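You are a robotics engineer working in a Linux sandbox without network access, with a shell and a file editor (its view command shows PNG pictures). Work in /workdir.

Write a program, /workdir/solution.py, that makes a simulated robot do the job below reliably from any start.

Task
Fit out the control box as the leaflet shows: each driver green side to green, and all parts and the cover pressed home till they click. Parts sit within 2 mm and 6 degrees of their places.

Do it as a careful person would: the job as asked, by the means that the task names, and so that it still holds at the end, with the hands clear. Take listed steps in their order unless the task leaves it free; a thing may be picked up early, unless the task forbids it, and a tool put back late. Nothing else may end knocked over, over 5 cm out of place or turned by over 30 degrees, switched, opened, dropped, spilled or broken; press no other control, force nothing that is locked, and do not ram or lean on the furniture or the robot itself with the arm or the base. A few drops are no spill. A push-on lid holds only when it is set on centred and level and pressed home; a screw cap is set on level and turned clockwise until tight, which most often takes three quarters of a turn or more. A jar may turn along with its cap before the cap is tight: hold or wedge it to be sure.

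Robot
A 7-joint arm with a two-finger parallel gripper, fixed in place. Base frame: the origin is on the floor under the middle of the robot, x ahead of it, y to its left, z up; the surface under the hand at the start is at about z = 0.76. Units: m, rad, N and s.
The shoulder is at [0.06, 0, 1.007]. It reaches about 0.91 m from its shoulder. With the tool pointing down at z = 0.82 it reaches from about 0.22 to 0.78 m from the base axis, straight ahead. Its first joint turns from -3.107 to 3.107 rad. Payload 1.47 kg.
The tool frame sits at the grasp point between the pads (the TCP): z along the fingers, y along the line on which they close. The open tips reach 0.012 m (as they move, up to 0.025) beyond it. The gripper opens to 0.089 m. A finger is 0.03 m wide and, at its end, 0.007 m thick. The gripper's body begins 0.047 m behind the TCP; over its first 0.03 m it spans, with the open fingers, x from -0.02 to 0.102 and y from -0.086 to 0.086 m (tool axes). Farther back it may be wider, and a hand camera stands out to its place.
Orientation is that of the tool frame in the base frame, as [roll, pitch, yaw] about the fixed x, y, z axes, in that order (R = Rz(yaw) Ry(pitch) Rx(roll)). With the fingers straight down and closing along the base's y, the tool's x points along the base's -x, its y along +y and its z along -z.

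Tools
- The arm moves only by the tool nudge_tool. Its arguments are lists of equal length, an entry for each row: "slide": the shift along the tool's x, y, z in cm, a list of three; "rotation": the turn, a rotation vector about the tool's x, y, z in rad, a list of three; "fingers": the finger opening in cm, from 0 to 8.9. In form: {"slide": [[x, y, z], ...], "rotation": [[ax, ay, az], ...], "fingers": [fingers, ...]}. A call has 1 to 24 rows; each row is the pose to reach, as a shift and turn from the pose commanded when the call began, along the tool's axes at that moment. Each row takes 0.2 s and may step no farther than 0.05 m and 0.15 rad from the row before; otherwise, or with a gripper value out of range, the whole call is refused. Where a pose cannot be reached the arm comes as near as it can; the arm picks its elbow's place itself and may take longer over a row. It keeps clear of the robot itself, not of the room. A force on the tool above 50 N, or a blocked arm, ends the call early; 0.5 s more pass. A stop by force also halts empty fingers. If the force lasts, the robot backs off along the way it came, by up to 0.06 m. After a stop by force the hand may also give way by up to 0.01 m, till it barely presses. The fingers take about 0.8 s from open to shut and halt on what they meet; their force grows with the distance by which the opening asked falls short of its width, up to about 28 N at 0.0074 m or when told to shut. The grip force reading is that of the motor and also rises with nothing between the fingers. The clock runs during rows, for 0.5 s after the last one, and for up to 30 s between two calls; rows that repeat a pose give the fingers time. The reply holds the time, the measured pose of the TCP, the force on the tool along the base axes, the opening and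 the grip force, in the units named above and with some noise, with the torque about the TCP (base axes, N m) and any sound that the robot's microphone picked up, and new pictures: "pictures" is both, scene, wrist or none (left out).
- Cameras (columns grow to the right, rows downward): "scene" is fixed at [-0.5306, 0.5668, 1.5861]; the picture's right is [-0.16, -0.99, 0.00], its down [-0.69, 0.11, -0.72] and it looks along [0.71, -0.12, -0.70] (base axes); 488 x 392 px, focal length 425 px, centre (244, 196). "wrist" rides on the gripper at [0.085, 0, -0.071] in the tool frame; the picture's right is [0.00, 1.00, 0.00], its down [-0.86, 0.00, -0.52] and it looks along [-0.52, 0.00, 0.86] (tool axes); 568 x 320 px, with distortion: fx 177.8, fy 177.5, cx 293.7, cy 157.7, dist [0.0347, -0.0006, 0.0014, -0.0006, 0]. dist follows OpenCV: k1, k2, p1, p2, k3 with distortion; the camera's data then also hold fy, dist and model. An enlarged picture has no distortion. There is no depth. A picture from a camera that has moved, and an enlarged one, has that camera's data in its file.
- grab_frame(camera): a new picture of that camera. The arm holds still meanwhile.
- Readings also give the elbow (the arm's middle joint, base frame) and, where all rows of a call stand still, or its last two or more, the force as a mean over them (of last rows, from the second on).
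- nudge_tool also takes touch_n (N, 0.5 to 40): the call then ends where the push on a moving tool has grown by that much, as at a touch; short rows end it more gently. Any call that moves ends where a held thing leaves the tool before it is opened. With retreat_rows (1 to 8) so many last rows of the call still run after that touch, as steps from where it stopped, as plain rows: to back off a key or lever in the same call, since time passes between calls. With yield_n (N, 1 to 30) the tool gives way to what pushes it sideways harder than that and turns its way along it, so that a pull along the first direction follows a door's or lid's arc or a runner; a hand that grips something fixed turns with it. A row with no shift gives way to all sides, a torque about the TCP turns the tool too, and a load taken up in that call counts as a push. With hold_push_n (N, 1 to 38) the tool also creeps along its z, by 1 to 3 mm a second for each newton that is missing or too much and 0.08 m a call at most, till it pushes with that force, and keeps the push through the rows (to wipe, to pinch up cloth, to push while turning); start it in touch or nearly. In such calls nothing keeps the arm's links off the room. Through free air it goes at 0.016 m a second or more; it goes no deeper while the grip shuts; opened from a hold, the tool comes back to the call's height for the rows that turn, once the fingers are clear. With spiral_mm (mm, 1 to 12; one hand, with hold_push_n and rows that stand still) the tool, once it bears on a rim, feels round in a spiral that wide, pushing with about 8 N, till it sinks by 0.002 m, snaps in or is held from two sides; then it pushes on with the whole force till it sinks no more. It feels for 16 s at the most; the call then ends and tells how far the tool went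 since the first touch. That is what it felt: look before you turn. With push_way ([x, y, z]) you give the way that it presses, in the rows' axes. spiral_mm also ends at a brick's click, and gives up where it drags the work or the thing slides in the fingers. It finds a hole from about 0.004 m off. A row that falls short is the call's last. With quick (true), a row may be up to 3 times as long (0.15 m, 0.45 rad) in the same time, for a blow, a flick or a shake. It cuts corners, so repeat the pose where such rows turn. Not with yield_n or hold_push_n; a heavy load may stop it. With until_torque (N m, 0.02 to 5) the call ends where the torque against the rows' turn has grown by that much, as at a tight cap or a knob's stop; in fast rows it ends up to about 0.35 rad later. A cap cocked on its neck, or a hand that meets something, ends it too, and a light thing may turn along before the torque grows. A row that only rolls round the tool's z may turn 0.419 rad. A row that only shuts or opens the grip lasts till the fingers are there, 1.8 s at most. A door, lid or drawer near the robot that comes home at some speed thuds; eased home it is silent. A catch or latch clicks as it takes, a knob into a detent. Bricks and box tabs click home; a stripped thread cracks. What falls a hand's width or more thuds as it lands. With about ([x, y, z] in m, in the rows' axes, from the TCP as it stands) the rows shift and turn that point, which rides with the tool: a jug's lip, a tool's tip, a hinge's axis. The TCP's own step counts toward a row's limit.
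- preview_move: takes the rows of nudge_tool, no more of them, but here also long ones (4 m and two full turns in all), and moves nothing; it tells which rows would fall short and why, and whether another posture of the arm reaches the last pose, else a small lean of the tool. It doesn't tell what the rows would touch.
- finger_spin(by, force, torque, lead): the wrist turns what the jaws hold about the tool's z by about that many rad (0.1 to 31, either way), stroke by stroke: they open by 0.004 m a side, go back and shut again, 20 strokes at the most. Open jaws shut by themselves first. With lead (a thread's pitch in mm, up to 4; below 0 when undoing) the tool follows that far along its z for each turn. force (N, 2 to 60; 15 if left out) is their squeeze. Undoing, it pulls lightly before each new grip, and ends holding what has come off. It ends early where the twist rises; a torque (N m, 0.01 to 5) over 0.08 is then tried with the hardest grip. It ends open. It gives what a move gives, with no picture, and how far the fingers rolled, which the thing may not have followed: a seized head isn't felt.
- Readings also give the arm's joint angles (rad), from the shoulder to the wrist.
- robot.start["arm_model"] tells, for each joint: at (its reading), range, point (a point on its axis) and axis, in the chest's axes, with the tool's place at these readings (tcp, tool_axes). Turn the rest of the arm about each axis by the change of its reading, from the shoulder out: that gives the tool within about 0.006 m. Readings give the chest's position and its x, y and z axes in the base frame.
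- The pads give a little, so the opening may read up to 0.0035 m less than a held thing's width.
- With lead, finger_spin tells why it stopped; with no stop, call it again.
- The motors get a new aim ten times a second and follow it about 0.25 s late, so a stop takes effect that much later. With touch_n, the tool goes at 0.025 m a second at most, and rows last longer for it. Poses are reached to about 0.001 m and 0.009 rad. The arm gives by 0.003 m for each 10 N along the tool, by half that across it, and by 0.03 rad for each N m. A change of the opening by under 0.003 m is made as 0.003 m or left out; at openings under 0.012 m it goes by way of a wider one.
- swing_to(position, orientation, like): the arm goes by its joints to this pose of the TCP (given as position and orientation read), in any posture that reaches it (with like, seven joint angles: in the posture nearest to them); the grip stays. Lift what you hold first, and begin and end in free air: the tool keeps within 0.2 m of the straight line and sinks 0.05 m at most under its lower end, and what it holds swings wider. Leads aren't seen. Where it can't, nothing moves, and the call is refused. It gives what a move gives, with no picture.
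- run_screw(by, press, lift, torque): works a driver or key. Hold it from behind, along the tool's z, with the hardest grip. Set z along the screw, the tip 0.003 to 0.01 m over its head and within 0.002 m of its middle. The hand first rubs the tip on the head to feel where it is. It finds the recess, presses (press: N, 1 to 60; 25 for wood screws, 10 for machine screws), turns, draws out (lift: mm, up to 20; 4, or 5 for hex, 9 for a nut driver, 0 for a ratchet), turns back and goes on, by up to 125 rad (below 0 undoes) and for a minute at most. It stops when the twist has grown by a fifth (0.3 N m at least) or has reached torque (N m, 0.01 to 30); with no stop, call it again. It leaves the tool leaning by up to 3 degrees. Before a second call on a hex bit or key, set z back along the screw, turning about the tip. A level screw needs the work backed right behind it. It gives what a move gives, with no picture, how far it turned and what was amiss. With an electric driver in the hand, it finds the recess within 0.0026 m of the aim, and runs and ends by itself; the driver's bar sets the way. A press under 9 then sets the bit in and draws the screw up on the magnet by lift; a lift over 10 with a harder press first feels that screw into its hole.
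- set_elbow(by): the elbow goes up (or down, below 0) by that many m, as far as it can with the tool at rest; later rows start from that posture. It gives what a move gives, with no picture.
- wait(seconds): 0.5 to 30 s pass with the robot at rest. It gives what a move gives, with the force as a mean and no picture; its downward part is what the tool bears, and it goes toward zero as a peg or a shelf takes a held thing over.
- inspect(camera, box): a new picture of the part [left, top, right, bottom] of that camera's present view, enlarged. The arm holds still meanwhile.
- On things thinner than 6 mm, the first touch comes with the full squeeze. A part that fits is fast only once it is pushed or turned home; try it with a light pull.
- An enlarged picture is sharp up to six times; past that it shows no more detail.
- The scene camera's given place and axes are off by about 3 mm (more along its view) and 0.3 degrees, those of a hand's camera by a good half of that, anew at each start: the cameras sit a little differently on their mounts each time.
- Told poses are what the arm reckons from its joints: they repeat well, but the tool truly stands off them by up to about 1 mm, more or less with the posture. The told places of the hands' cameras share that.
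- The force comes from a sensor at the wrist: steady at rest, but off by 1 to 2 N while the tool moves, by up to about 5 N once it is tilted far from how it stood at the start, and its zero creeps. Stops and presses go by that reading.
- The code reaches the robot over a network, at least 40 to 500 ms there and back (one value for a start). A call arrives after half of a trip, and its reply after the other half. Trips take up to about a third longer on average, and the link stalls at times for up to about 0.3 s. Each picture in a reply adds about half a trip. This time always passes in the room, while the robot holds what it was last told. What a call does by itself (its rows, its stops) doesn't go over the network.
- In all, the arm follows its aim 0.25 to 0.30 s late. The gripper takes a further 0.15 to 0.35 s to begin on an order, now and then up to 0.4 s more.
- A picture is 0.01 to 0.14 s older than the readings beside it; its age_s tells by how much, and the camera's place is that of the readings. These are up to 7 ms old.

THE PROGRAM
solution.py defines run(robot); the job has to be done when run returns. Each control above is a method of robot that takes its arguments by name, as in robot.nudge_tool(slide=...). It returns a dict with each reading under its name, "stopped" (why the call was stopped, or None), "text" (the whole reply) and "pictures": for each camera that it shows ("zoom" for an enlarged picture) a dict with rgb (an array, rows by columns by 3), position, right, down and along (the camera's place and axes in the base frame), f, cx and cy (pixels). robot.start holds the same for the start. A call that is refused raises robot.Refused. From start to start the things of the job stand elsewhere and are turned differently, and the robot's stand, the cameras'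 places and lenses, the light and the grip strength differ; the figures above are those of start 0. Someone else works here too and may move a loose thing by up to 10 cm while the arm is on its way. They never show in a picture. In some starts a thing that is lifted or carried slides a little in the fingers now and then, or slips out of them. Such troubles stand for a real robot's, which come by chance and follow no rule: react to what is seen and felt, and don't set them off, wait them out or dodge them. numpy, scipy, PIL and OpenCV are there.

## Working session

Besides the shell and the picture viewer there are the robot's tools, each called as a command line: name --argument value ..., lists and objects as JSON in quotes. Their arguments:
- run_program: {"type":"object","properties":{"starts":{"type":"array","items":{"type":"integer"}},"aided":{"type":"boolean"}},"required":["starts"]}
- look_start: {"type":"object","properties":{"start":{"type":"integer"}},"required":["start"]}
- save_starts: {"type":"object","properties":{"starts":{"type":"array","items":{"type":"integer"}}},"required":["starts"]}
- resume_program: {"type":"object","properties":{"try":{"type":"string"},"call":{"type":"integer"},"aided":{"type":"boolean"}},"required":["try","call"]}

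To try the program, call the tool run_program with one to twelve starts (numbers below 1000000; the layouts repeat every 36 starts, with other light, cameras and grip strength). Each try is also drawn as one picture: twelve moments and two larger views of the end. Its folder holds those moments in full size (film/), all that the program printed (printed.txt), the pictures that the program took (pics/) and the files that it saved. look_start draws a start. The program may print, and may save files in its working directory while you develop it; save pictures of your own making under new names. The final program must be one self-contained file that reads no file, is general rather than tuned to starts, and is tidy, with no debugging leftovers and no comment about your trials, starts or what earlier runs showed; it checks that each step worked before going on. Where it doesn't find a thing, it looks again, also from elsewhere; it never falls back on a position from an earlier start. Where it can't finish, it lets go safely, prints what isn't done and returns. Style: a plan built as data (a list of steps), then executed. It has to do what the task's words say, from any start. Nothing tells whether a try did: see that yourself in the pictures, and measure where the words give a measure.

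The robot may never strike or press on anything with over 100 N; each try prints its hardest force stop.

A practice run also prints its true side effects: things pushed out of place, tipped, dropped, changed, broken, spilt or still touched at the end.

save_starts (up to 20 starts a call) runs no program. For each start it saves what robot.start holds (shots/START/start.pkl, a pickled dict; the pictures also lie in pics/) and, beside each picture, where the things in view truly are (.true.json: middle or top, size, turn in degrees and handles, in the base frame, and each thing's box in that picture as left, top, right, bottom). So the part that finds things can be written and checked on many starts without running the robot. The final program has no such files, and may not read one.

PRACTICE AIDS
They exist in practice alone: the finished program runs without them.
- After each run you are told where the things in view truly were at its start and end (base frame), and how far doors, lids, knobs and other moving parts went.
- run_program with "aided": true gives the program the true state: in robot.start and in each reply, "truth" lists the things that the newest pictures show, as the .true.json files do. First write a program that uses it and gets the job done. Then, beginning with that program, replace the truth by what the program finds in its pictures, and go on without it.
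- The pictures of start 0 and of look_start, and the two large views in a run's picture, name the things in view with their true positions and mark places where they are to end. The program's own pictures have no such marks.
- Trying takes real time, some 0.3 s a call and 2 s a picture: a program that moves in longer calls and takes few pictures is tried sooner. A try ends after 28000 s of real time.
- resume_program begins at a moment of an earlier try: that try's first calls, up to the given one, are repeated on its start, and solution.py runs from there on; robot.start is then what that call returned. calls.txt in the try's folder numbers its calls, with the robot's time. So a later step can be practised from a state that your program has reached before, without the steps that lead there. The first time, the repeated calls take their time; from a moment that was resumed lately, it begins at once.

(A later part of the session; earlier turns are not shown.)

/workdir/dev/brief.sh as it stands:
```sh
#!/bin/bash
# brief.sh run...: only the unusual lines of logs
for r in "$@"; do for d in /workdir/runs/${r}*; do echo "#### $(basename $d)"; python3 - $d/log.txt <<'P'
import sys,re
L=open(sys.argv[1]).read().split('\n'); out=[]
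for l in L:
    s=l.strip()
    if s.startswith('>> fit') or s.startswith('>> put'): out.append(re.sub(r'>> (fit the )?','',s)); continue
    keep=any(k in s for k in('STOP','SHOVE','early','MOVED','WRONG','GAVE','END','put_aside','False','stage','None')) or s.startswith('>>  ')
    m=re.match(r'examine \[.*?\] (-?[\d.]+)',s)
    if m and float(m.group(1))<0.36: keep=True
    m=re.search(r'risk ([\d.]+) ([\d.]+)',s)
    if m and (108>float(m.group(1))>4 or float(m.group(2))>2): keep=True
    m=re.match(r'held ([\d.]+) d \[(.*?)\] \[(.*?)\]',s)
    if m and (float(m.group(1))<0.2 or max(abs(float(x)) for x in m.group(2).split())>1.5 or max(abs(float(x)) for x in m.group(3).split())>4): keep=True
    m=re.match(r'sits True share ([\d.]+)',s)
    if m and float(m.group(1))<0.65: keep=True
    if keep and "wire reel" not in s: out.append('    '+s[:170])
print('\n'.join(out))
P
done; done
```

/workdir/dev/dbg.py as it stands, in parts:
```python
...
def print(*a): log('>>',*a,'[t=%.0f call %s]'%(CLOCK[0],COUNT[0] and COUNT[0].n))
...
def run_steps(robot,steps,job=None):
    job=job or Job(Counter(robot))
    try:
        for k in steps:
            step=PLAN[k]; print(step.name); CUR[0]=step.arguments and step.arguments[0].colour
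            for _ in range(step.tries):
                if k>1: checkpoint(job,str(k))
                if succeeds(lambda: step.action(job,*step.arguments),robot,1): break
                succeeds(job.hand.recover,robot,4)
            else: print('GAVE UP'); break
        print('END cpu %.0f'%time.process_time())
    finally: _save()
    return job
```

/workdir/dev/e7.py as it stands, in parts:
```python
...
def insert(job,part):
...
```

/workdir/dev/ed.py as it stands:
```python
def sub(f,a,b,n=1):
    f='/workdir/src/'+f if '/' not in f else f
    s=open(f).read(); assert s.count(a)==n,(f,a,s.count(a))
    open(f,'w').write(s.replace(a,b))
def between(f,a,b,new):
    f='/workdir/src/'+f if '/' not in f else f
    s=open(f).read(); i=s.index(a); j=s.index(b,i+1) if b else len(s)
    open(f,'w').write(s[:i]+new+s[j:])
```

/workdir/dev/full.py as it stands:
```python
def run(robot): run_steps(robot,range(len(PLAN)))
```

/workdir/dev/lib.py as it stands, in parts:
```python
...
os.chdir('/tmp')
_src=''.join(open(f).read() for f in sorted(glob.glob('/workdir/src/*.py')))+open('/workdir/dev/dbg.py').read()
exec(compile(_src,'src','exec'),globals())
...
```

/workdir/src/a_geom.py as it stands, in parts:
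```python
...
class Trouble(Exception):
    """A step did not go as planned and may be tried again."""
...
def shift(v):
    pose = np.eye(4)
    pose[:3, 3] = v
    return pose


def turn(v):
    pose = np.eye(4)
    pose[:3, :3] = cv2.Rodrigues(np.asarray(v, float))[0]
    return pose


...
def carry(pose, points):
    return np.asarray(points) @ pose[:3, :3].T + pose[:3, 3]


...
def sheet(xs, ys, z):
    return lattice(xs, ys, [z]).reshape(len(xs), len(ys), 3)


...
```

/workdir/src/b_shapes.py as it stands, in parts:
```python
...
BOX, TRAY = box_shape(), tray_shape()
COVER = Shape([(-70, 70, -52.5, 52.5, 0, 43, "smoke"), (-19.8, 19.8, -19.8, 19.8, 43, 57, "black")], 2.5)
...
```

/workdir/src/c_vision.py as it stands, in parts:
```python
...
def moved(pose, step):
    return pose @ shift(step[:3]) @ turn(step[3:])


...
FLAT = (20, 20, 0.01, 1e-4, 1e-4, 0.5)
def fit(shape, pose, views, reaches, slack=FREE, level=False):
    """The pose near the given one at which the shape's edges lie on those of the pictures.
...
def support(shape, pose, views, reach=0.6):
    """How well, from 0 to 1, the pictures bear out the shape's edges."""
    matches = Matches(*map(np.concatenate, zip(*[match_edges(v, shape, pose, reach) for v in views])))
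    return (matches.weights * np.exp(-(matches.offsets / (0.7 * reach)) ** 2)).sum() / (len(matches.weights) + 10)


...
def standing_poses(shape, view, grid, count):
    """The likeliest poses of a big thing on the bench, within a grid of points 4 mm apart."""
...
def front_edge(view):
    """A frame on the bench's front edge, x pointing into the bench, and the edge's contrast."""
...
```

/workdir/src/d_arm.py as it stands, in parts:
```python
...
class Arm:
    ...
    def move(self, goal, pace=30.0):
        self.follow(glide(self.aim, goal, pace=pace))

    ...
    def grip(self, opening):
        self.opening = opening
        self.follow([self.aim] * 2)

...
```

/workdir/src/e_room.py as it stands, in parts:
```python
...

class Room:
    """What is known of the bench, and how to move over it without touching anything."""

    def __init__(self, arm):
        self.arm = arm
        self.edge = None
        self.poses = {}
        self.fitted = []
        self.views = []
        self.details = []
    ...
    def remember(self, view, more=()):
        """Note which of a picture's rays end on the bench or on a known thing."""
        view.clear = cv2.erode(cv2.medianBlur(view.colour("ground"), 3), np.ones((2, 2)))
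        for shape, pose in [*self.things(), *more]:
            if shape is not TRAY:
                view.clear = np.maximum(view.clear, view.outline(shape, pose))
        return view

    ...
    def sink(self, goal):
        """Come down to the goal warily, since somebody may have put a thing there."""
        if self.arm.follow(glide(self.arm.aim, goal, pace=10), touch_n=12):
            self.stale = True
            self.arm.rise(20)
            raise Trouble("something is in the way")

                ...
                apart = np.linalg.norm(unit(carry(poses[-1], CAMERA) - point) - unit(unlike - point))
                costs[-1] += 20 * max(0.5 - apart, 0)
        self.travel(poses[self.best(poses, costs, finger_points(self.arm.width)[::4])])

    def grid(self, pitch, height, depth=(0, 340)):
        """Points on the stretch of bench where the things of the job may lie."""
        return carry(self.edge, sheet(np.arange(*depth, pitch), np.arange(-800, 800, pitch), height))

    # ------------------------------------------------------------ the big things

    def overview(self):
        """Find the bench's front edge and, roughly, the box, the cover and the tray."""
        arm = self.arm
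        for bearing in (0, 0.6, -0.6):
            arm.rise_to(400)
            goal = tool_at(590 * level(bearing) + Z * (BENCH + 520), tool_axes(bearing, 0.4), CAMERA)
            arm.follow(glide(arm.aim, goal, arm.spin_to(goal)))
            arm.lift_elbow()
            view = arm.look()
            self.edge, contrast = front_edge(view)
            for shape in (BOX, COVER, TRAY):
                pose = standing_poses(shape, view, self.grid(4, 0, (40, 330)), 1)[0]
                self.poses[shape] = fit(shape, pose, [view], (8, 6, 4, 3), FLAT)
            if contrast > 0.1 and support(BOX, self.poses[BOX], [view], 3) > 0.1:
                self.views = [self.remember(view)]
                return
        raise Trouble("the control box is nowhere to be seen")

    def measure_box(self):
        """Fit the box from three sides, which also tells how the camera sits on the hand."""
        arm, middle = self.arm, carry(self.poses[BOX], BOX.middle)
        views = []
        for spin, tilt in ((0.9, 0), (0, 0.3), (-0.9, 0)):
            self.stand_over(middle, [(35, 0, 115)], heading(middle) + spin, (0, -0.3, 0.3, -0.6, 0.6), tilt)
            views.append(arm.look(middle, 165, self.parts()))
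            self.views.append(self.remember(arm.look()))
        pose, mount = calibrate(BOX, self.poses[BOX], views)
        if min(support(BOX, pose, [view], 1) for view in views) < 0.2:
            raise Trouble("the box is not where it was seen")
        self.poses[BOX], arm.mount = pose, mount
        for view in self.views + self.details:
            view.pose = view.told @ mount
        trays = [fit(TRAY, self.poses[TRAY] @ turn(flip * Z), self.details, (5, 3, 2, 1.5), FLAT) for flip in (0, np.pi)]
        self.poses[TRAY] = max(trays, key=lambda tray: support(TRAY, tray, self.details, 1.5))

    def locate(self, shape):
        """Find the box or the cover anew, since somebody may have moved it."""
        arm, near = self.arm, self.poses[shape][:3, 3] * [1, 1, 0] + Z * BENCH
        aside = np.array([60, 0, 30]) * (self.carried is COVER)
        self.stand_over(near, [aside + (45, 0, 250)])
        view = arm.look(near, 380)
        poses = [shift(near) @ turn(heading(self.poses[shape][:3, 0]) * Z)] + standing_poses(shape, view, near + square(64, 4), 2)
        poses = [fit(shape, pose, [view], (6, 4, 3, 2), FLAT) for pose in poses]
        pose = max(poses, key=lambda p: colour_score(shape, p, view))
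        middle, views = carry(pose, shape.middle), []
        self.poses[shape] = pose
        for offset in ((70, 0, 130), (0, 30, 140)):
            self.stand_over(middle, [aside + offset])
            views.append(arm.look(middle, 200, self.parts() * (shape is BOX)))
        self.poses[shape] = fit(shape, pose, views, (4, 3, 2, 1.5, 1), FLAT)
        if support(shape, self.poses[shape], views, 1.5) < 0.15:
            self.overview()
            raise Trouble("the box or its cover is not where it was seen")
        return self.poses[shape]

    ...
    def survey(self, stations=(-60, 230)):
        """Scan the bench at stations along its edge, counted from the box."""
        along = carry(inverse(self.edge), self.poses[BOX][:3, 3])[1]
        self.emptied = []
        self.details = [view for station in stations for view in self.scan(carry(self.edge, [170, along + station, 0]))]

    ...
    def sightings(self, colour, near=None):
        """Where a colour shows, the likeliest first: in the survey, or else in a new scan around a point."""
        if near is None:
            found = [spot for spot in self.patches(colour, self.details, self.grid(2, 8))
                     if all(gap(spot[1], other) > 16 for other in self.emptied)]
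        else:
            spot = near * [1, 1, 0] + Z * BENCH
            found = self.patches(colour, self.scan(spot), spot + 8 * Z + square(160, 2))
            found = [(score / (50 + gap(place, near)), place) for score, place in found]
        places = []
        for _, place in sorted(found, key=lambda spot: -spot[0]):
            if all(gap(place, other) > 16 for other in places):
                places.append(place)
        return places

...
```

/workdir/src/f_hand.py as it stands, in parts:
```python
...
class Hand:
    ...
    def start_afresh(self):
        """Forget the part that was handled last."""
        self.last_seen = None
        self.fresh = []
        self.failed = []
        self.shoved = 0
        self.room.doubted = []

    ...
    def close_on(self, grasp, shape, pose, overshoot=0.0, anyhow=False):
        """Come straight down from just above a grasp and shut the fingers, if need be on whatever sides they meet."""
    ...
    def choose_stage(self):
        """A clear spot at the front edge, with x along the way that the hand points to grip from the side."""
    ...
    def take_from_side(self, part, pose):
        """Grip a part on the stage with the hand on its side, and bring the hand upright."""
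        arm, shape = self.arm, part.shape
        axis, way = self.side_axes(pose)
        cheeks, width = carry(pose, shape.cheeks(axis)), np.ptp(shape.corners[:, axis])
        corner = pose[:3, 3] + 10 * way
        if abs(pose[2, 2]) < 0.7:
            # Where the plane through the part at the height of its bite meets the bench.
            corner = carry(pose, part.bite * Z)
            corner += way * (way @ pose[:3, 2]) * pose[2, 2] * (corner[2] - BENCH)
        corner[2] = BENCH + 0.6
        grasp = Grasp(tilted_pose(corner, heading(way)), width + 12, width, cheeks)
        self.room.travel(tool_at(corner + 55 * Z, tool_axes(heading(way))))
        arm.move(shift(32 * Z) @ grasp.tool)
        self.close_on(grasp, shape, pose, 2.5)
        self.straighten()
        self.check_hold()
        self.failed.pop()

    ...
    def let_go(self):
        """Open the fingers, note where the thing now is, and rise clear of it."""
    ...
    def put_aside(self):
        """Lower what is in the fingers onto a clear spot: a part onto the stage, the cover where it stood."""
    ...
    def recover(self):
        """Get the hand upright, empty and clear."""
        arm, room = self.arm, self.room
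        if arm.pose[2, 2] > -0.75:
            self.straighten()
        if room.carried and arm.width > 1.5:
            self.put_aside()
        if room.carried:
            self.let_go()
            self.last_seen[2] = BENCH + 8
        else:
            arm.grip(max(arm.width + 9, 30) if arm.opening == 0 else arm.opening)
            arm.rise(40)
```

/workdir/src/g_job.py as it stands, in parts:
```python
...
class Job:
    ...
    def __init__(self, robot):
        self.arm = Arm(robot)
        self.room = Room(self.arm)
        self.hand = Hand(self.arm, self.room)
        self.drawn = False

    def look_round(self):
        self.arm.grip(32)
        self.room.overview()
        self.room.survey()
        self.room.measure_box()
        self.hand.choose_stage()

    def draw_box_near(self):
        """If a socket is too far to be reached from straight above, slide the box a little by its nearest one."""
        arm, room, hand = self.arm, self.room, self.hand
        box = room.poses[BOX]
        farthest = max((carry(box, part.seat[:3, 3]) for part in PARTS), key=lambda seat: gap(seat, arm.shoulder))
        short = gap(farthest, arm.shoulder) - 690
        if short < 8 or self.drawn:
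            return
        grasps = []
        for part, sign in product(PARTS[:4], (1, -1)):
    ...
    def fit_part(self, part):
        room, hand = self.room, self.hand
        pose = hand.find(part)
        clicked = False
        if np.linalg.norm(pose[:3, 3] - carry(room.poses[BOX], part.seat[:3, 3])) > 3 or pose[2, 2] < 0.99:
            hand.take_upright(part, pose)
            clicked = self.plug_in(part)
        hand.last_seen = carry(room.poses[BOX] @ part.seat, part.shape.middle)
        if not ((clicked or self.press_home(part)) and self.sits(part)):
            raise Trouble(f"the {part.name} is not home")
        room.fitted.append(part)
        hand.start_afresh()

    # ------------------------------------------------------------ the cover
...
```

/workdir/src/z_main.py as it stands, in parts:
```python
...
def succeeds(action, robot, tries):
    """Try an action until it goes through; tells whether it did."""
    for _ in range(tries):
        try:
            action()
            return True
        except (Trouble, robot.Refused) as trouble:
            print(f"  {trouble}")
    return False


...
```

```bash
cd /workdir && python3 - <<'E'
import sys; sys.path.insert(0,'dev')
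from ed import *
between('e_room.py','''            for shape in (BOX, COVER, TRAY):
                pose = standing''','''    def measure_box''','''            found = {shape: fit(shape, standing_poses(shape, view, self.grid(4, 0, (40, 330)), 1)[0], [view], (8, 6, 4, 3), FLAT)
                     for shape in (BOX, COVER, TRAY)}
            if self.fitted and found[BOX][:3, 0] @ self.poses[BOX][:3, 0] < 0:
                found[BOX] = found[BOX] @ turn(np.pi * Z)
            if contrast > 0.1 and support(BOX, found[BOX], [view], 3) > 0.1:
                self.poses, self.edge = found, edge
                self.views = [self.remember(view)]
                return
        raise Trouble("the control box is nowhere to be seen")

''')
sub('e_room.py','''            self.edge, contrast = front_edge(view)
            found = {shape: fit(shape, standing_poses(shape, view, self.grid(4, 0, (40, 330)), 1)[0], [view], (8, 6, 4, 3), FLAT)
''','''            edge, contrast = front_edge(view)
            grid = bench_grid(edge, 4, 0, (40, 330))
            found = {shape: fit(shape, standing_poses(shape, view, grid, 1)[0], [view], (8, 6, 4, 3), FLAT)
''')
between('e_room.py','''    def grid(self''','''    # ------------------------------------------------------------ the big things''','')
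sub('e_room.py','self.grid(2, 8)','bench_grid(self.edge, 2, 8, (0, 340))')
sub('e_room.py','''class Room:
''','''def bench_grid(edge, pitch, height, depths):
    """Points on the stretch of bench where the things of the job may lie."""
    return carry(edge, sheet(np.arange(*depths, pitch), np.arange(-800, 800, pitch), height))


class Room:
''')
sub('e_room.py','''            self.overview()
            raise Trouble("the box or its cover is not where it was seen")''','''            self.stale = True
            raise Trouble("the box or its cover is not where it was seen")''')
sub('f_hand.py','''        arm.move(shift(32 * Z) @ grasp.tool)
        self.close_on(grasp, shape, pose, 2.5)''','''        self.room.sink(shift(32 * Z) @ grasp.tool)
        self.close_on(grasp, shape, pose, 2.5)''')
between('f_hand.py','''        if room.carried and arm.width > 1.5:
            self.put_aside()''','''        if room.carried:
            self.let_go()''','''        if room.carried and arm.width > 1.5:
            if room.stale and room.carried not in room.poses:
                room.overview()
                self.choose_stage()
            self.put_aside()
''')
sub('g_job.py','''        self.drawn = False

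    def look_round(self):
        self.arm.grip(32)
        self.room.overview()
        self.room.survey()
        self.room.measure_box()
        self.hand.choose_stage()
''','''        self.drawn = False
        self.mishaps = 0

    def look_round(self):
        self.arm.grip(32)
        self.room.overview()
        self.room.survey()
        self.room.measure_box()
        self.hand.choose_stage()
        self.room.stale, self.mishaps = False, 0

    def recover(self):
        """Free the hand after a mishap, and look round again if things may have moved."""
        self.hand.recover()
        self.mishaps += 1
        if self.hand.stage is not None and (self.room.stale or self.mishaps > 3):
            self.look_round()
''')
sub('g_job.py','''        room.fitted.append(part)
        hand.start_afresh()''','''        room.fitted.append(part)
        hand.start_afresh()
        self.mishaps = 0''')
sub('z_main.py','job.hand.recover','job.recover')
sub('z_main.py','except (Trouble, robot.Refused) as trouble','except (Trouble, ValueError, robot.Refused) as trouble')
sub('dev/dbg.py','job.hand.recover','job.recover')
E
cat >> dev/dbg.py <<'E'
import traceback
def succeeds(action,robot,tries):
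    for _ in range(tries):
        try: action(); return True
        except (Trouble,robot.Refused) as t: print(f"  {t}")
        except Exception as t: print('  BUG',traceback.format_exc()[-700:])
    return False
E
bash dev/mk.sh dev/dbg.py dev/full.py && echo ok
```

```text
ok
```

run_program --starts '[2,10,4,5]' --aided true

```text
start 2: the program ran to its end; ended at 1119 s after 612 calls; force stops 0; side effects: none; picture: runs/026_start2/film.png
truly, at the start (base frame, m): control box middle [0.611, 0.025, 0.774], turned 75.0 degrees; motor driver middle [0.477, 0.246, 0.767], turned -27.0 degrees; motor driver middle [0.659, 0.267, 0.767], turned -96.0 degrees; motor driver middle [0.69, 0.193, 0.767], turned -14.0 degrees; extruder driver middle [0.509, 0.32, 0.767], turned 17.0 degrees; ten-amp fuse middle [0.529, 0.136, 0.762], turned -22.0 degrees; twenty-amp fuse middle [0.592, 0.213, 0.767], turned 71.0 degrees; bed relay middle [0.477, 0.068, 0.768], turned -152.0 degrees; fan cover middle [0.567, -0.178, 0.789], turned 102.0 degrees
truly, at the end (base frame, m): control box middle [0.611, 0.025, 0.774], turned 75.0 degrees; motor driver middle [0.575, -0.012, 0.793], turned 75.0 degrees; motor driver middle [0.582, 0.017, 0.793], turned 75.0 degrees; motor driver middle [0.59, 0.046, 0.793], turned 75.0 degrees; extruder driver middle [0.598, 0.075, 0.792], turned 75.0 degrees; ten-amp fuse middle [0.619, -0.024, 0.79], turned 75.0 degrees; twenty-amp fuse middle [0.626, 0.003, 0.79], turned 75.0 degrees; bed relay middle [0.635, 0.034, 0.797], turned -105.0 degrees; fan cover middle [0.611, 0.025, 0.806], turned 75.0 degrees; flux brush middle [0.715, 0.04, 0.769], turned -90.0 degrees; test cradle clamp middle [0.8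, 0.007, 0.847], turned to 105.0 degrees (shut 0.0, open 105.0); lithium cell middle [0.748, 0.119, 0.769], turned -85.0 degrees; test cradle middle [0.805, -0.06, 0.776], turned -90.0 degrees; lithium cell middle [0.811, 0.109, 0.769], turned -85.0 degrees; antistatic holder middle [0.592, 0.24, 0.766], turned -90.0 degrees; black test lead middle [0.862, 0.001, 0.775]
truly, parts that move: test cradle clamp turns from 0 (shut) to 105 (open) degrees: 105 at the start, 105 to 105 on the way, 105 at the end; soldering station power switch turns from -12 (shut) to 12 (open) degrees: -12 at the start, -12 to -12 on the way, -12 at the end; soldering station heat dial turns from 0 (shut) to 180 (open) degrees: 0 at the start, 0 to 0 on the way, 0 at the end

start 10: the program ran to its end; ended at 1353 s after 725 calls; force stops 0; side effects: none; picture: runs/026_start10/film.png
truly, at the start (base frame, m): control box middle [0.75, -0.023, 0.774], turned -101.0 degrees; motor driver middle [0.629, 0.015, 0.767], turned -77.0 degrees; motor driver middle [0.65, 0.242, 0.767], turned -141.0 degrees; motor driver middle [0.654, 0.104, 0.767], turned -26.0 degrees; extruder driver middle [0.735, 0.087, 0.772], turned 29.0 degrees; twenty-amp fuse middle [0.643, -0.098, 0.762], turned 135.0 degrees; bed relay middle [0.843, 0.103, 0.768], turned -149.0 degrees; fan cover middle [0.716, -0.225, 0.789], turned -107.0 degrees
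truly, at the end (base frame, m): control box middle [0.718, -0.022, 0.774], turned -101.0 degrees; motor driver middle [0.746, -0.012, 0.793], turned -101.0 degrees; motor driver middle [0.74, -0.041, 0.793], turned -101.0 degrees; motor driver middle [0.752, 0.017, 0.792], turned -101.0 degrees; extruder driver middle [0.734, -0.071, 0.792], turned -101.0 degrees; ten-amp fuse middle [0.706, 0.026, 0.79], turned -101.0 degrees; bed relay middle [0.694, -0.034, 0.797], turned 79.0 degrees; fan cover middle [0.718, -0.022, 0.806], turned -101.0 degrees; flux brush middle [0.865, -0.01, 0.769], turned -90.0 degrees; test cradle clamp middle [0.95, -0.043, 0.847], turned to 105.0 degrees (shut 0.0, open 105.0); antistatic holder middle [0.755, 0.17, 0.766], turned -91.0 degrees; lithium cell middle [0.898, 0.069, 0.769], turned -85.0 degrees; test cradle middle [0.955, -0.11, 0.776], turned -90.0 degrees; lithium cell middle [0.961, 0.059, 0.769], turned -85.0 degrees; driver board middle [0.905, 0.19, 0.764], turned -82.0 degrees; black test lead middle [1.012, -0.049, 0.775]
truly, parts that move: test cradle clamp turns from 0 (shut) to 105 (open) degrees: 105 at the start, 105 to 105 on the way, 105 at the end

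start 4: the program did not end by itself; ended at 1075 s after 539 calls; force stops 0; side effects: none; picture: runs/026_start4/film.png
truly, at the start (base frame, m): control box middle [0.708, -0.085, 0.774], turned 0.0 degrees; motor driver middle [0.683, 0.192, 0.772], turned 137.0 degrees; motor driver middle [0.647, 0.087, 0.771], turned -61.0 degrees; motor driver middle [0.781, 0.151, 0.767], turned -114.0 degrees; extruder driver middle [0.63, -0.005, 0.767], turned -100.0 degrees; ten-amp fuse middle [0.588, -0.15, 0.762], turned -169.0 degrees; twenty-amp fuse middle [0.587, 0.177, 0.762], turned 51.0 degrees; bed relay middle [0.715, 0.011, 0.768], turned 13.0 degrees; fan cover middle [0.713, -0.294, 0.789], turned 99.0 degrees
truly, at the end (base frame, m): control box middle [0.708, -0.085, 0.774], turned 0.0 degrees; motor driver middle [0.604, 0.299, 0.771], turned -80.0 degrees; motor driver middle [0.663, -0.06, 0.793], turned 0.0 degrees; motor driver middle [0.693, -0.06, 0.793], turned 0.0 degrees; extruder driver middle [0.63, -0.005, 0.767], turned -100.0 degrees; ten-amp fuse middle [0.588, -0.15, 0.762], turned -169.0 degrees; twenty-amp fuse middle [0.587, 0.177, 0.762], turned 51.0 degrees; bed relay middle [0.715, 0.011, 0.768], turned 13.0 degrees; fan cover middle [0.713, -0.294, 0.789], turned 99.0 degrees; antistatic holder middle [0.684, 0.18, 0.766], turned -89.0 degrees; control box leaflet middle [0.7, 0.531, 0.893], turned -85.0 degrees; driver board middle [0.855, 0.19, 0.764], turned -82.0 degrees; flux brush middle [0.815, -0.01, 0.769], turned -90.0 degrees; plywood tag middle [0.945, 0.18, 0.762], turned -96.0 degrees
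truly, parts that move: test cradle clamp turns from 0 (shut) to 105 (open) degrees: 105 at the start, 105 to 105 on the way, 105 at the end; soldering station power switch turns from -12 (shut) to 12 (open) degrees: -12 at the start, -12 to -12 on the way, -12 at the end; soldering station heat dial turns from 0 (shut) to 180 (open) degrees: 0 at the start, 0 to 0 on the way, 0 at the end; reflow hot plate power switch turns from -12 (shut) to 12 (open) degrees: -12 at the start, -12 to -12 on the way, -12 at the end; bench power supply power switch turns from -12 (shut) to 12 (open) degrees: -12 at the start, -12 to -12 on the way, -12 at the end; reflow hot plate start button slides from 0 (shut) to 3 (open) mm: -0 at the start, -0 to -0 on the way, -0 at the end

start 5: the program ran to its end; ended at 1067 s after 570 calls; force stops 2, the hardest at 50 N; side effects: none; picture: runs/026_start5/film.png
truly, at the start (base frame, m): control box middle [0.621, 0.073, 0.774], turned -158.0 degrees; motor driver middle [0.571, 0.243, 0.767], turned 13.0 degrees; motor driver middle [0.637, 0.226, 0.772], turned -37.0 degrees; motor driver middle [0.542, 0.294, 0.767], turned -113.0 degrees; extruder driver middle [0.764, 0.275, 0.767], turned -10.0 degrees; ten-amp fuse middle [0.713, 0.272, 0.762], turned 140.0 degrees; twenty-amp fuse middle [0.537, 0.214, 0.762], turned 23.0 degrees; bed relay middle [0.723, 0.196, 0.768], turned -47.0 degrees; fan cover middle [0.59, -0.112, 0.789], turned -79.0 degrees; antistatic holder middle [0.642, 0.29, 0.766], turned -90.0 degrees
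truly, at the end (base frame, m): control box middle [0.621, 0.073, 0.774], turned -158.0 degrees; motor driver middle [0.644, 0.055, 0.793], turned -158.0 degrees; motor driver middle [0.616, 0.044, 0.793], turned -158.0 degrees; motor driver middle [0.672, 0.066, 0.793], turned -158.0 degrees; extruder driver middle [0.589, 0.033, 0.793], turned -158.0 degrees; ten-amp fuse middle [0.655, 0.109, 0.79], turned -158.0 degrees; twenty-amp fuse middle [0.629, 0.098, 0.79], turned -159.0 degrees; bed relay middle [0.599, 0.087, 0.797], turned 22.0 degrees; fan cover middle [0.621, 0.073, 0.806], turned 22.0 degrees; flux brush middle [0.765, 0.09, 0.769], turned -90.0 degrees; test cradle clamp middle [0.85, 0.057, 0.847], turned to 105.0 degrees (shut 0.0, open 105.0); lithium cell middle [0.798, 0.169, 0.769], turned -85.0 degrees; antistatic holder middle [0.642, 0.29, 0.766], turned -90.0 degrees; test cradle middle [0.855, -0.01, 0.776], turned -90.0 degrees; lithium cell middle [0.861, 0.159, 0.769], turned -85.0 degrees; black banana plug middle [0.893, 0.01, 0.793], turned -90.0 degrees
truly, parts that move: test cradle clamp turns from 0 (shut) to 105 (open) degrees: 105 at the start, 105 to 105 on the way, 105 at the end; soldering station power switch turns from -12 (shut) to 12 (open) degrees: -12 at the start, -12 to -12 on the way, -12 at the end; heat gun trigger slides from 0 (shut) to 8 (open) mm: -0 at the start, -0 to -0 on the way, -0 at the end
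```

```bash
cd /workdir && bash dev/brief.sh 026; tail -5 runs/026_start4/printed.txt; tail -4 runs/026_start4/calls.txt | cut -c1-200
```

```text
#### 026_start10
    stage [642. 180. 760.] head -0.90 edge [592.   0. 760.] cover [ 717. -225.  760.] box [749. -23. 760.] mount [-0.3  2.2 -1. ]
    MOVED control box [750. -23. 774.] -> [718. -22. 774.] call 33
X driver [t=71 call 45]
    >>   the fingers don't hold it as they should [t=143 call 78]
Y driver [t=291 call 161]
Z driver [t=439 call 239]
    >>   row 5 steps farther than a row can; nothing moved [t=476 call 256]
    put_aside
extruder driver [t=646 call 342]
10 A fuse [t=793 call 420]
    SHOVE [ 872. -132.  762.] -> [799. -89. 762.] z [ 0.59 -0.34 -0.74]
20 A fuse [t=930 call 493]
    early touch 10.1 [-0.4 -1.5 -0.3]
    >>   the fingers came down on something [t=951 call 504]
    early touch 9.4 [-0.8 -1.1  0.2]
    >>   the fingers came down on something [t=995 call 518]
    early touch 7.1 [-0.5 -0.4 -0.2]
    >>   the fingers came down on something [t=1021 call 532]
    >>   the fingers don't hold it as they should [t=1047 call 546]
    stage [642. 260. 760.] head -0.60 edge [592.   0. 760.] cover [ 715. -226.  760.] box [718. -22. 760.] mount [-0.3  1.9 -1. ]
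bed relay [t=1188 call 630]
put on the cover [t=1305 call 695]
    held 0.19 d [-0.  -0.  -0.3] [-0.3  0.7  0.2] pic 56
    early touch 7.4 [ 0.7 -0.4 -1.3]
    >> END cpu 144 [t=1353 call 725]
#### 026_start2
    stage [ 506. -400.  760.] head 0.30 edge [444.   0. 760.] cover [ 569. -179.  760.] box [610.  24. 760.] mount [ 0.4  1.9 -1. ]
X driver [t=32 call 23]
    STOP stopped in row 9: the held thing left the tool; the commanded pose is  [] tip [ 542. -223.  836.] F [-0.1  0.4  0.2] w 0.0
    >>   stopped in row 9: the held thing left the tool [t=149 call 79]
    examine [ 541. -223.  768.] 0.35 [ 539. -278.  766.] tilt 0 head 33 err 1.1,0 pic 3
    grasp 13.7 tip [ 539. -278.  766.] z [-0. -0. -1.] cam 0.6 open 30/20 cov 0.74 strain 0.1 risk 16.6 0.0
    early touch 37.4 [0.  0.9 1.3]
    >>   the fingers came down on something [t=171 call 92]
    grasp 20.1 tip [ 539. -278.  766.] z [-0.  0. -1.] cam 0.6 open 30/20 cov 0.74 strain 0.1 risk 18.0 0.0
Y driver [t=264 call 147]
Z driver [t=402 call 222]
    STOP stopped in row 7: the held thing left the tool; the commanded pose is  [] tip [ 503. -401.  777.] F [-0.4  1.  -0.1] w 0.0
    >>   stopped in row 7: the held thing left the tool [t=441 call 239]
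    examine [ 501. -402.  768.] 0.34 [ 520. -378.  771.] tilt 95 head -135 err 0.6,0 pic 18
extruder driver [t=580 call 317]
    held 0.13 d [ 0.1 -0.  -0.1] [-0.  -0.1 -0. ] pic 29
    held 0.12 d [ 0.1 -0.  -0.1] [-0.   0.1 -0. ] pic 30
10 A fuse [t=735 call 398]
20 A fuse [t=836 call 456]
bed relay [t=956 call 518]
    held 0.31 d [-1.9  0.1 -3.9] [ 0.  -4.3  0. ] pic 46
put on the cover [t=1070 call 582]
    early touch 7.0 [ 4.  -0.7 -1.6]
    >> END cpu 122 [t=1119 call 612]
#### 026_start4
    stage [594. 300. 760.] head -0.60 edge [544.   0. 760.] cover [ 716. -296.  760.] box [707. -85. 760.] mount [-0.7  1.9  2.4]
X driver [t=32 call 23]
    >>   the fingers don't hold it as they should [t=106 call 56]
    grasp 1.2 tip [603. 300. 767.] z [ 0.  0. -1.] cam -1.4 open 30/20 cov 0.74 strain 0.3 risk 4.2 2.7
    early touch 21.2 [ 0.6  0.2 -0.5]
    >>   the fingers came down on something [t=228 call 113]
    examine [603. 300. 772.] 0.34 [604. 300. 766.] tilt 1 head -79 err 0.8,1 pic 5
    grasp 6.2 tip [604. 300. 767.] z [ 0.02  0.02 -1.  ] cam -1.4 open 30/20 cov 0.74 strain 0.3 risk 4.2 2.9
    early touch 8.6 [-0.2  0.3 -0.2]
    >>   the fingers came down on something [t=257 call 127]
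    examine [603. 300. 772.] 0.34 [603. 300. 766.] tilt 1 head -79 err 0.8,1 pic 6
    grasp 10.7 tip [603. 300. 767.] z [ 0.01  0.02 -1.  ] cam -1.4 open 30/20 cov 0.74 strain 0.3 risk 3.6 3.0
    early touch 8.4 [-0.2 -0.3 -0.1]
    >>   the fingers came down on something [t=284 call 141]
    >>   the arm fell short [t=291 call 145]
    >>   the arm fell short [t=294 call 147]
    >>   the arm fell short [t=296 call 149]
    >>   the arm fell short [t=298 call 151]
    examine [603. 300. 772.] 0.35 [603. 300. 766.] tilt 0 head -79 err 0.7,0 pic 7
    grasp 15.6 tip [603. 300. 766.] z [ 0.  0. -1.] cam -1.4 open 30/20 cov 0.74 strain 0.3 risk 3.6 2.7
    early touch 15.4 [ 0.4 -0.5 -0.2]
    >>   the fingers came down on something [t=322 call 163]
    >>   the arm fell short [t=329 call 167]
    >>   the arm fell short [t=333 call 171]
    >>   the arm fell short [t=335 call 173]
    >>   the arm fell short [t=338 call 175]
    examine [603. 300. 771.] 0.33 [603. 300. 765.] tilt 1 head -79 err 0.8,1 pic 8
    grasp 19.9 tip [603. 300. 766.] z [ 0.    0.02 -1.  ] cam -1.4 open 30/20 cov 0.74 strain 0.3 risk 3.0 2.4
    >>   the fingers came down on something [t=363 call 187]
    >>   the arm fell short [t=370 call 191]
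    >>   the arm fell short [t=372 call 193]
    >>   the arm fell short [t=374 call 195]
    >>   the arm fell short [t=376 call 197]
    examine [603. 300. 771.] 0.34 [603. 300. 765.] tilt 0 head -79 err 0.7,0 pic 9
    grasp 24.9 tip [603. 300. 766.] z [ 0.  0. -1.] cam -1.4 open 30/20 cov 0.74 strain 0.3 risk 3.0 2.4
    grasp 1.7 tip [594. 300. 766.] z [ 0.  0. -1.] cam -0.6 open 30/20 cov 0.74 strain 0.1 risk 0.0 4.5
Y driver [t=502 call 260]
    >>   the fingers came down on something [t=625 call 315]
    examine [605. 299. 771.] 0.33 [605. 299. 766.] tilt 1 head -79 err 1.1,1 pic 18
    grasp 7.0 tip [605. 299. 767.] z [ 0.01  0.02 -1.  ] cam -1.4 open 30/20 cov 0.74 strain 0.3 risk 3.0 2.7
    >>   the fingers came down on something [t=653 call 329]
    examine [605. 299. 772.] 0.34 [604. 299. 765.] tilt 1 head -79 err 1.1,1 pic 19
    grasp 12.0 tip [604. 299. 766.] z [ 0.01  0.02 -1.  ] cam -1.4 open 30/20 cov 0.74 strain 0.3 risk 3.0 2.9
    >>   the fingers came down on something [t=682 call 343]
    examine [604. 299. 771.] 0.34 [604. 300. 765.] tilt 1 head -79 err 0.8,1 pic 20
    grasp 17.0 tip [604. 300. 766.] z [ 0.01  0.02 -1.  ] cam -1.4 open 30/20 cov 0.74 strain 0.3 risk 3.0 2.3
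    >>   the fingers came down on something [t=711 call 357]
    >>   the arm fell short [t=718 call 361]
    >>   the arm fell short [t=720 call 363]
    >>   the arm fell short [t=723 call 365]
    >>   the arm fell short [t=728 call 369]
    examine [604. 299. 771.] 0.34 [604. 300. 765.] tilt 2 head -79 err 0.8,2 pic 21
    grasp 17.7 tip [604. 300. 766.] z [-0.01  0.03 -1.  ] cam 1.8 open 30/20 cov 0.74 strain 0.1 risk 3.0 5.6
    >>   the fingers came down on something [t=754 call 382]
    >>   the arm fell short [t=761 call 386]
    >>   the arm fell short [t=764 call 388]
    >>   the arm fell short [t=766 call 390]
    >>   the arm fell short [t=768 call 392]
    examine [605. 299. 771.] 0.34 [605. 299. 766.] tilt 1 head -79 err 1.0,1 pic 22
    grasp 24.5 tip [605. 299. 766.] z [ 0.01  0.01 -1.  ] cam -1.4 open 30/20 cov 0.74 strain 0.3 risk 3.0 2.6
    grasp 4.0 tip [594. 300. 767.] z [-0.07  0.04 -1.  ] cam -0.6 open 30/20 cov 0.49 strain 0.1 risk 0.6 3.5
Z driver [t=890 call 452]
    examine [ 882. -294.  768.] 0.09 [ 893. -295.  768.] tilt 102 head -136 err 309.9,100 pic 28
    examine [ 915. -263.  768.] 0.06 [ 909. -277.  771.] tilt 95 head -76 err 312.1,93 pic 29
    examine [ 893. -257.  768.] 0.09 [ 898. -270.  768.] tilt 102 head 167 err 290.1,100 pic 30
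    >>   the fingers came down on something [t=1050 call 532]
#### 026_start5
    stage [ 554. -420.  760.] head 0.30 edge [492.   0. 760.] cover [ 591. -109.  760.] box [622.  72. 760.] mount [1.6 0.2 0.6]
X driver [t=32 call 23]
Y driver [t=183 call 104]
    STOP stopped in row 3: the force on the tool passed its limit at 50 N (the  ['heard: snap'] tip [645.  54. 788.] F [-0.55  0.96 17.4 ] w 20.400000000000002
Z driver [t=332 call 182]
    STOP stopped in row 3: the force on the tool passed its limit at 50 N (the  ['heard: snap'] tip [617.  43. 788.] F [ 0.69 -0.41 21.29] w 20.400000000000002
extruder driver [t=488 call 263]
    >>   the arm fell short [t=501 call 270]
10 A fuse [t=661 call 353]
20 A fuse [t=772 call 415]
bed relay [t=883 call 477]
    held 0.39 d [-0.9 -0.3 -1.7] [-0.  -5.7 -0. ] pic 43
put on the cover [t=1019 call 541]
    early touch 7.8 [-0.5 -0.4  1.5]
    >> END cpu 114 [t=1067 call 570]
536 1058.8 s nudge_tool
537 1058.8 s inspect
538 1060.8 s inspect
539 1075.1 s inspect
```

```bash
cd /workdir && ls -la runs/026_start4 | head -20; cat runs/026_start4/printed.txt | tail; tail -22 runs/026_start4/log.txt | cut -c1-170; free -m; du -sh ck runs; df -h /workdir | tail -1
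```

```text
total 1760
drwxr-xr-x  4 agent agent    4096 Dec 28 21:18 .
drwxr-xr-x 62 agent agent    4096 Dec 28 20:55 ..
-rw-r--r--  1 agent agent   11852 Jan  1  1970 calls.txt
drwxr-xr-x  2 agent agent    4096 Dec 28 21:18 film
-rw-r--r--  1 agent agent 1654831 Jan  1  1970 film.png
-rw-r--r--  1 agent agent    8081 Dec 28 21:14 log.txt
drwxr-xr-x  2 agent agent   12288 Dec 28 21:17 pics
-rw-r--r--  1 agent agent       0 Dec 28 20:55 printed.txt
-rw-r--r--  1 agent agent   94918 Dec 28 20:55 solution.py
   box True 0.46 d [-0.2 -0.1 -0. ] [-0.  0.  0.]
   box True 0.44 d [ 0.   0.  -0.1] [-0.  0.  0.]
   held 0.33 d [ 0.1 -0.1 -0. ] [-0.4 -0.9  0.1] pic 25
   held 0.27 d [-0.1  0.1 -0.4] [-0.2 -1.2 -0. ] pic 26
   rim d [ 1.3 -0.1  0.9]
   press (True, np.float64(6.0)) z0 795.1 0.0@3 1.0@6 1.3@9 2.0@10 2.0@13 6.0@11 side 3
   sits True share 0.89 sup 0.34 [1. 1. 0.] pic 27
>> fit the Z driver [t=890 call 452]
== ck 45320_452
  examine [ 882. -294.  768.] 0.09 [ 893. -295.  768.] tilt 102 head -136 err 309.9,100 pic 28
  examine [ 915. -263.  768.] 0.06 [ 909. -277.  771.] tilt 95 head -76 err 312.1,93 pic 29
  examine [ 893. -257.  768.] 0.09 [ 898. -270.  768.] tilt 102 head 167 err 290.1,100 pic 30
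  examine [681. 195. 773.] 0.55 [687. 188. 773.] tilt 102 head 138 err 0.6,0 pic 31
   grasp 4.6 tip [679. 195. 773.] z [ 0.  0. -1.] cam -0.7 open 30/20 cov 0.46 strain 0.1 risk 0.7 0.0
   gripped w 20.4 held [10.6 -0.  24.7]
   weight 0.22
  examine [590. 303. 767.] 0.61 [593. 301. 768.] tilt 102 head 145 err 0.4,0 pic 32
   gripped w 20.4 held [-6.5 -0.  26.2]
  examine [604. 300. 772.] 0.42 [604. 299. 766.] tilt 0 head -80 err 0.5,0 pic 33
   grasp 3.4 tip [604. 299. 766.] z [ 0.  0. -1.] cam -1.4 open 30/20 cov 0.74 strain 0.3 risk 2.4 2.0
>>   the fingers came down on something [t=1050 call 532]
== ck 45320_534
               total        used        free      shared  buff/cache   available
Mem:            3984         252        3810          13          90        3731
Swap:              0           0           0
1.6G	ck
2.1G	runs
/dev/vda        252G  5.1G   77G   7% /
```

View /workdir/runs/026_start4/film.png

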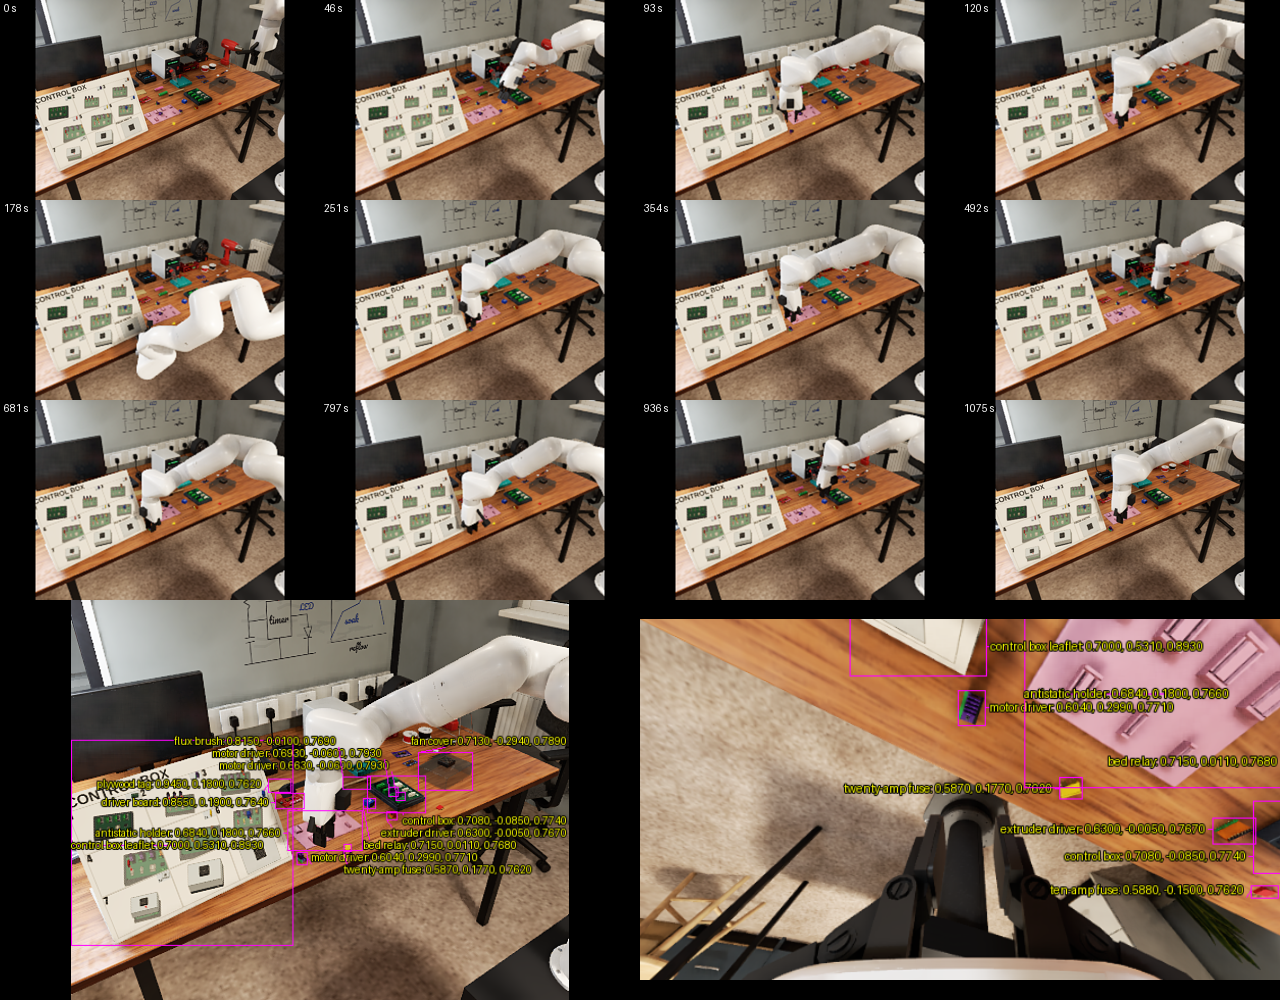

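```bash
cd /workdir && grep -n -B7 -A3 "row 5 steps" runs/026_start10/log.txt | cut -c1-170; sed -n '250,258p' runs/026_start10/calls.txt | cut -c1-200; echo; sed -n '/fit the 20 A/,/fit the bed/p' runs/026_start10/log.txt | head -34 | cut -c1-170; echo; grep -B4 -A4 "fell short" runs/026_start5/log.txt | cut -c1-170; sed -n '265,272p' runs/026_start5/calls.txt; cat dev/lib.py; cat dev/kin.py | head -30
```

```text
56-   sits True share 0.89 sup 0.33 [ 1. -0.  0.] pic 16
57->> fit the Z driver [t=439 call 239]
58-== ck 42014_239
59-  examine [648. 242. 768.] 0.52 [654. 245. 769.] tilt 102 head -141 err 0.9,0 pic 17
60-   grasp 0.3 tip [652. 243. 761.] z [ 0.  0. -1.] cam -2.5 open 30/20 cov 0.95 strain 1.7 risk 0.0 0.2
61-   gripped w 20.5 held [-2.2  0.  17.6]
62-   weight 0.01
63:>>   row 5 steps farther than a row can; nothing moved [t=476 call 256]
64-   put_aside
65-== ck 42014_261
66-  examine [649. 178. 768.] 0.49 [654. 181. 768.] tilt 102 head -142 err 0.9,0 pic 18
250 464.3 s nudge_tool
251 468.1 s nudge_tool
252 470.0 s nudge_tool
253 471.2 s nudge_tool
254 472.6 s nudge_tool
255 475.8 s nudge_tool
256 476.9 s nudge_tool
257 480.6 s nudge_tool
258 484.2 s nudge_tool

>> fit the 20 A fuse [t=930 call 493]
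== ck 42014_493
  examine [ 644. -102.  768.] 0.60 [639. -96. 762.] tilt 86 head -46 err 1.3,-1 pic 39
   grasp 2.8 tip [ 644. -100.  761.] z [ 0.  0. -1.] cam -0.8 open 24/19 cov 0.74 strain 0.0 risk 0.0 0.0
     early touch 10.1 [-0.4 -1.5 -0.3]
>>   the fingers came down on something [t=951 call 504]
== ck 42014_506
  examine [642. -98. 762.] 0.59 [639. -96. 762.] tilt 86 head -46 err 1.2,-1 pic 40
   grasp 4.5 tip [ 647. -103.  761.] z [ 0.  0. -1.] cam 2.3 open 24/19 cov 0.78 strain 0.5 risk 0.0 0.0
     early touch 9.4 [-0.8 -1.1  0.2]
>>   the fingers came down on something [t=995 call 518]
== ck 42014_520
  examine [642. -98. 762.] 0.52 [639. -96. 762.] tilt 86 head -46 err 1.3,-1 pic 41
   grasp 8.3 tip [636. -97. 761.] z [ 0.  0. -1.] cam -0.4 open 27/22 cov 0.62 strain 0.0 risk 0.0 0.0
     early touch 7.1 [-0.5 -0.4 -0.2]
>>   the fingers came down on something [t=1021 call 532]
== ck 42014_534
  examine [642. -98. 762.] 0.54 [639. -96. 762.] tilt 86 head -46 err 1.6,-1 pic 42
   grasp 8.4 tip [ 636. -104.  762.] z [ 0.05 -0.05 -1.  ] cam 0.8 open 28/18 cov 0.40 strain 0.1 risk 0.0 0.0
>>   the fingers don't hold it as they should [t=1047 call 546]
   survey
stage [642. 260. 760.] head -0.60 edge [592.   0. 760.] cover [ 715. -226.  760.] box [718. -22. 760.] mount [-0.3  1.9 -1. ]
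== ck 42014_570
  examine [641. -98. 762.] 0.73 [626. -81. 762.] tilt 86 head -45 err 0.8,-1 pic 43
   grasp 4.2 tip [625. -80. 761.] z [ 0.  0. -1.] cam 2.4 open 29/19 cov 0.69 strain 0.5 risk 0.0 0.0
   gripped w 19.1 held [-1.4  0.  23.2]
   weight 0.14
  examine [639. 261. 762.] 0.84 [642. 259. 762.] tilt 86 head 146 err 0.8,-1 pic 44
   gripped w 19.1 held [-11.9   0.   30.1]
   held 0.39 d [-0.2  0.1 -0.7] [ 0.1 -0.3 -0.1] pic 45
   box True 0.41 d [ 0.3  0.1 -0.3] [ 0.  -0.  -0.1]
   box True 0.36 d [ 0.  -0.   0.1] [ 0.  -0.  -0.1]
   held 0.45 d [ 0.1  0.  -0.1] [ 0.1  1.2 -0.1] pic 46
   held 0.43 d [ 0.1 -0.  -0.1] [ 0.1  0.2 -0.1] pic 47

>> fit the extruder driver [t=488 call 263]
== ck 39059_263
  examine [766. 272. 768.] 0.40 [759. 275. 768.] tilt 102 head -10 err 1.4,0 pic 21
   grasp 3.3 tip [762. 275. 766.] z [ 0.29 -0.05 -0.96] cam 3.0 open 30/20 cov 0.61 strain 0.5 risk 0.0 0.3
>>   the arm fell short [t=501 call 270]
== ck 39059_272
  examine [765. 274. 767.] 0.44 [759. 274. 769.] tilt 102 head -11 err 1.7,0 pic 22
   grasp 3.1 tip [761. 274. 766.] z [ 0.29 -0.05 -0.96] cam 3.0 open 30/20 cov 0.64 strain 0.5 risk 0.0 0.4
   gripped w 20.4 held [ 1.5 -0.  21.3]
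265 491.2 s inspect
266 491.3 s inspect
267 491.4 s inspect
268 494.1 s nudge_tool
269 494.2 s inspect
270 501.1 s nudge_tool
271 502.5 s nudge_tool
272 503.5 s nudge_tool
import glob,os,sys
os.chdir('/tmp')
_src=''.join(open(f).read() for f in sorted(glob.glob('/workdir/src/*.py')))+open('/workdir/dev/dbg.py').read()
exec(compile(_src,'src','exec'),globals())
import builtins
print=builtins.print
def load(run): return _U(open('/workdir/runs/%s/data.pkl'%run,'rb')).load()
class Stub:
    start=None; Refused=RuntimeError
def offline(key):
    job=restore(Stub(),key); job.arm.route=[]
    def follow(poses,**k):
        a=job.arm; a.route=list(poses); a.aim=a.pose=a.route[-1]; a.tip=carry(a.pose,TIP); a.joints=a.joints.copy(); a.joints[6]=-a.twist(a.pose); return False
    job.arm.follow=follow
    return job
import numpy as np
from scipy.spatial.transform import Rotation as Rot
def rotv(v):
    v=np.asarray(v,float); a=np.linalg.norm(v)
    if a<1e-12: return np.eye(3)
    x,y,z=v/a; K=np.array([[0,-z,y],[z,0,-x],[-y,x,0]])
    return np.eye(3)+np.sin(a)*K+(1-np.cos(a))*K@K
class Kin:
    def __init__(s,start):
        m=start['arm_model']; B=np.array(start['chest axes']).T; o=np.array(start['chest position'])
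        s.at=np.array(m['at']); s.lo,s.hi=np.array(m['range']).T
        s.pt=np.array(m['point'])@B.T+o; s.ax=np.array(m['axis'])@B.T; s.ax/=np.linalg.norm(s.ax,axis=1)[:,None]
        s.tcp=B@m['tcp']+o; s.R=B@np.array(m['tool_axes']).T
    def fk(s,q):
        R=np.eye(3); t=np.zeros(3); P=[];A=[]
        for p,a,d in zip(s.pt,s.ax,q-s.at):
            P.append(R@p+t);A.append(R@a)
            Q=rotv(a*d); t=t+R@(p-Q@p); R=R@Q
        return R@s.tcp+t,R@s.R,np.array(P),np.array(A)
    def ik(s,p,R,q,it=60):
        q=np.array(q,float)
        for _ in range(it):
            x,X,P,A=s.fk(q)
            e=np.r_[p-x,0.25*Rot.from_matrix(R@X.T).as_rotvec()]
            if np.linalg.norm(e)<2e-4: return q
            J=np.r_[np.cross(A,x-P).T,0.25*A.T]
            d=J.T@np.linalg.solve(J@J.T+1e-4*np.eye(6),e)
            q=np.clip(q+d*min(1,0.4/np.abs(d).max()),s.lo+0.03,s.hi-0.03)
        return None
```

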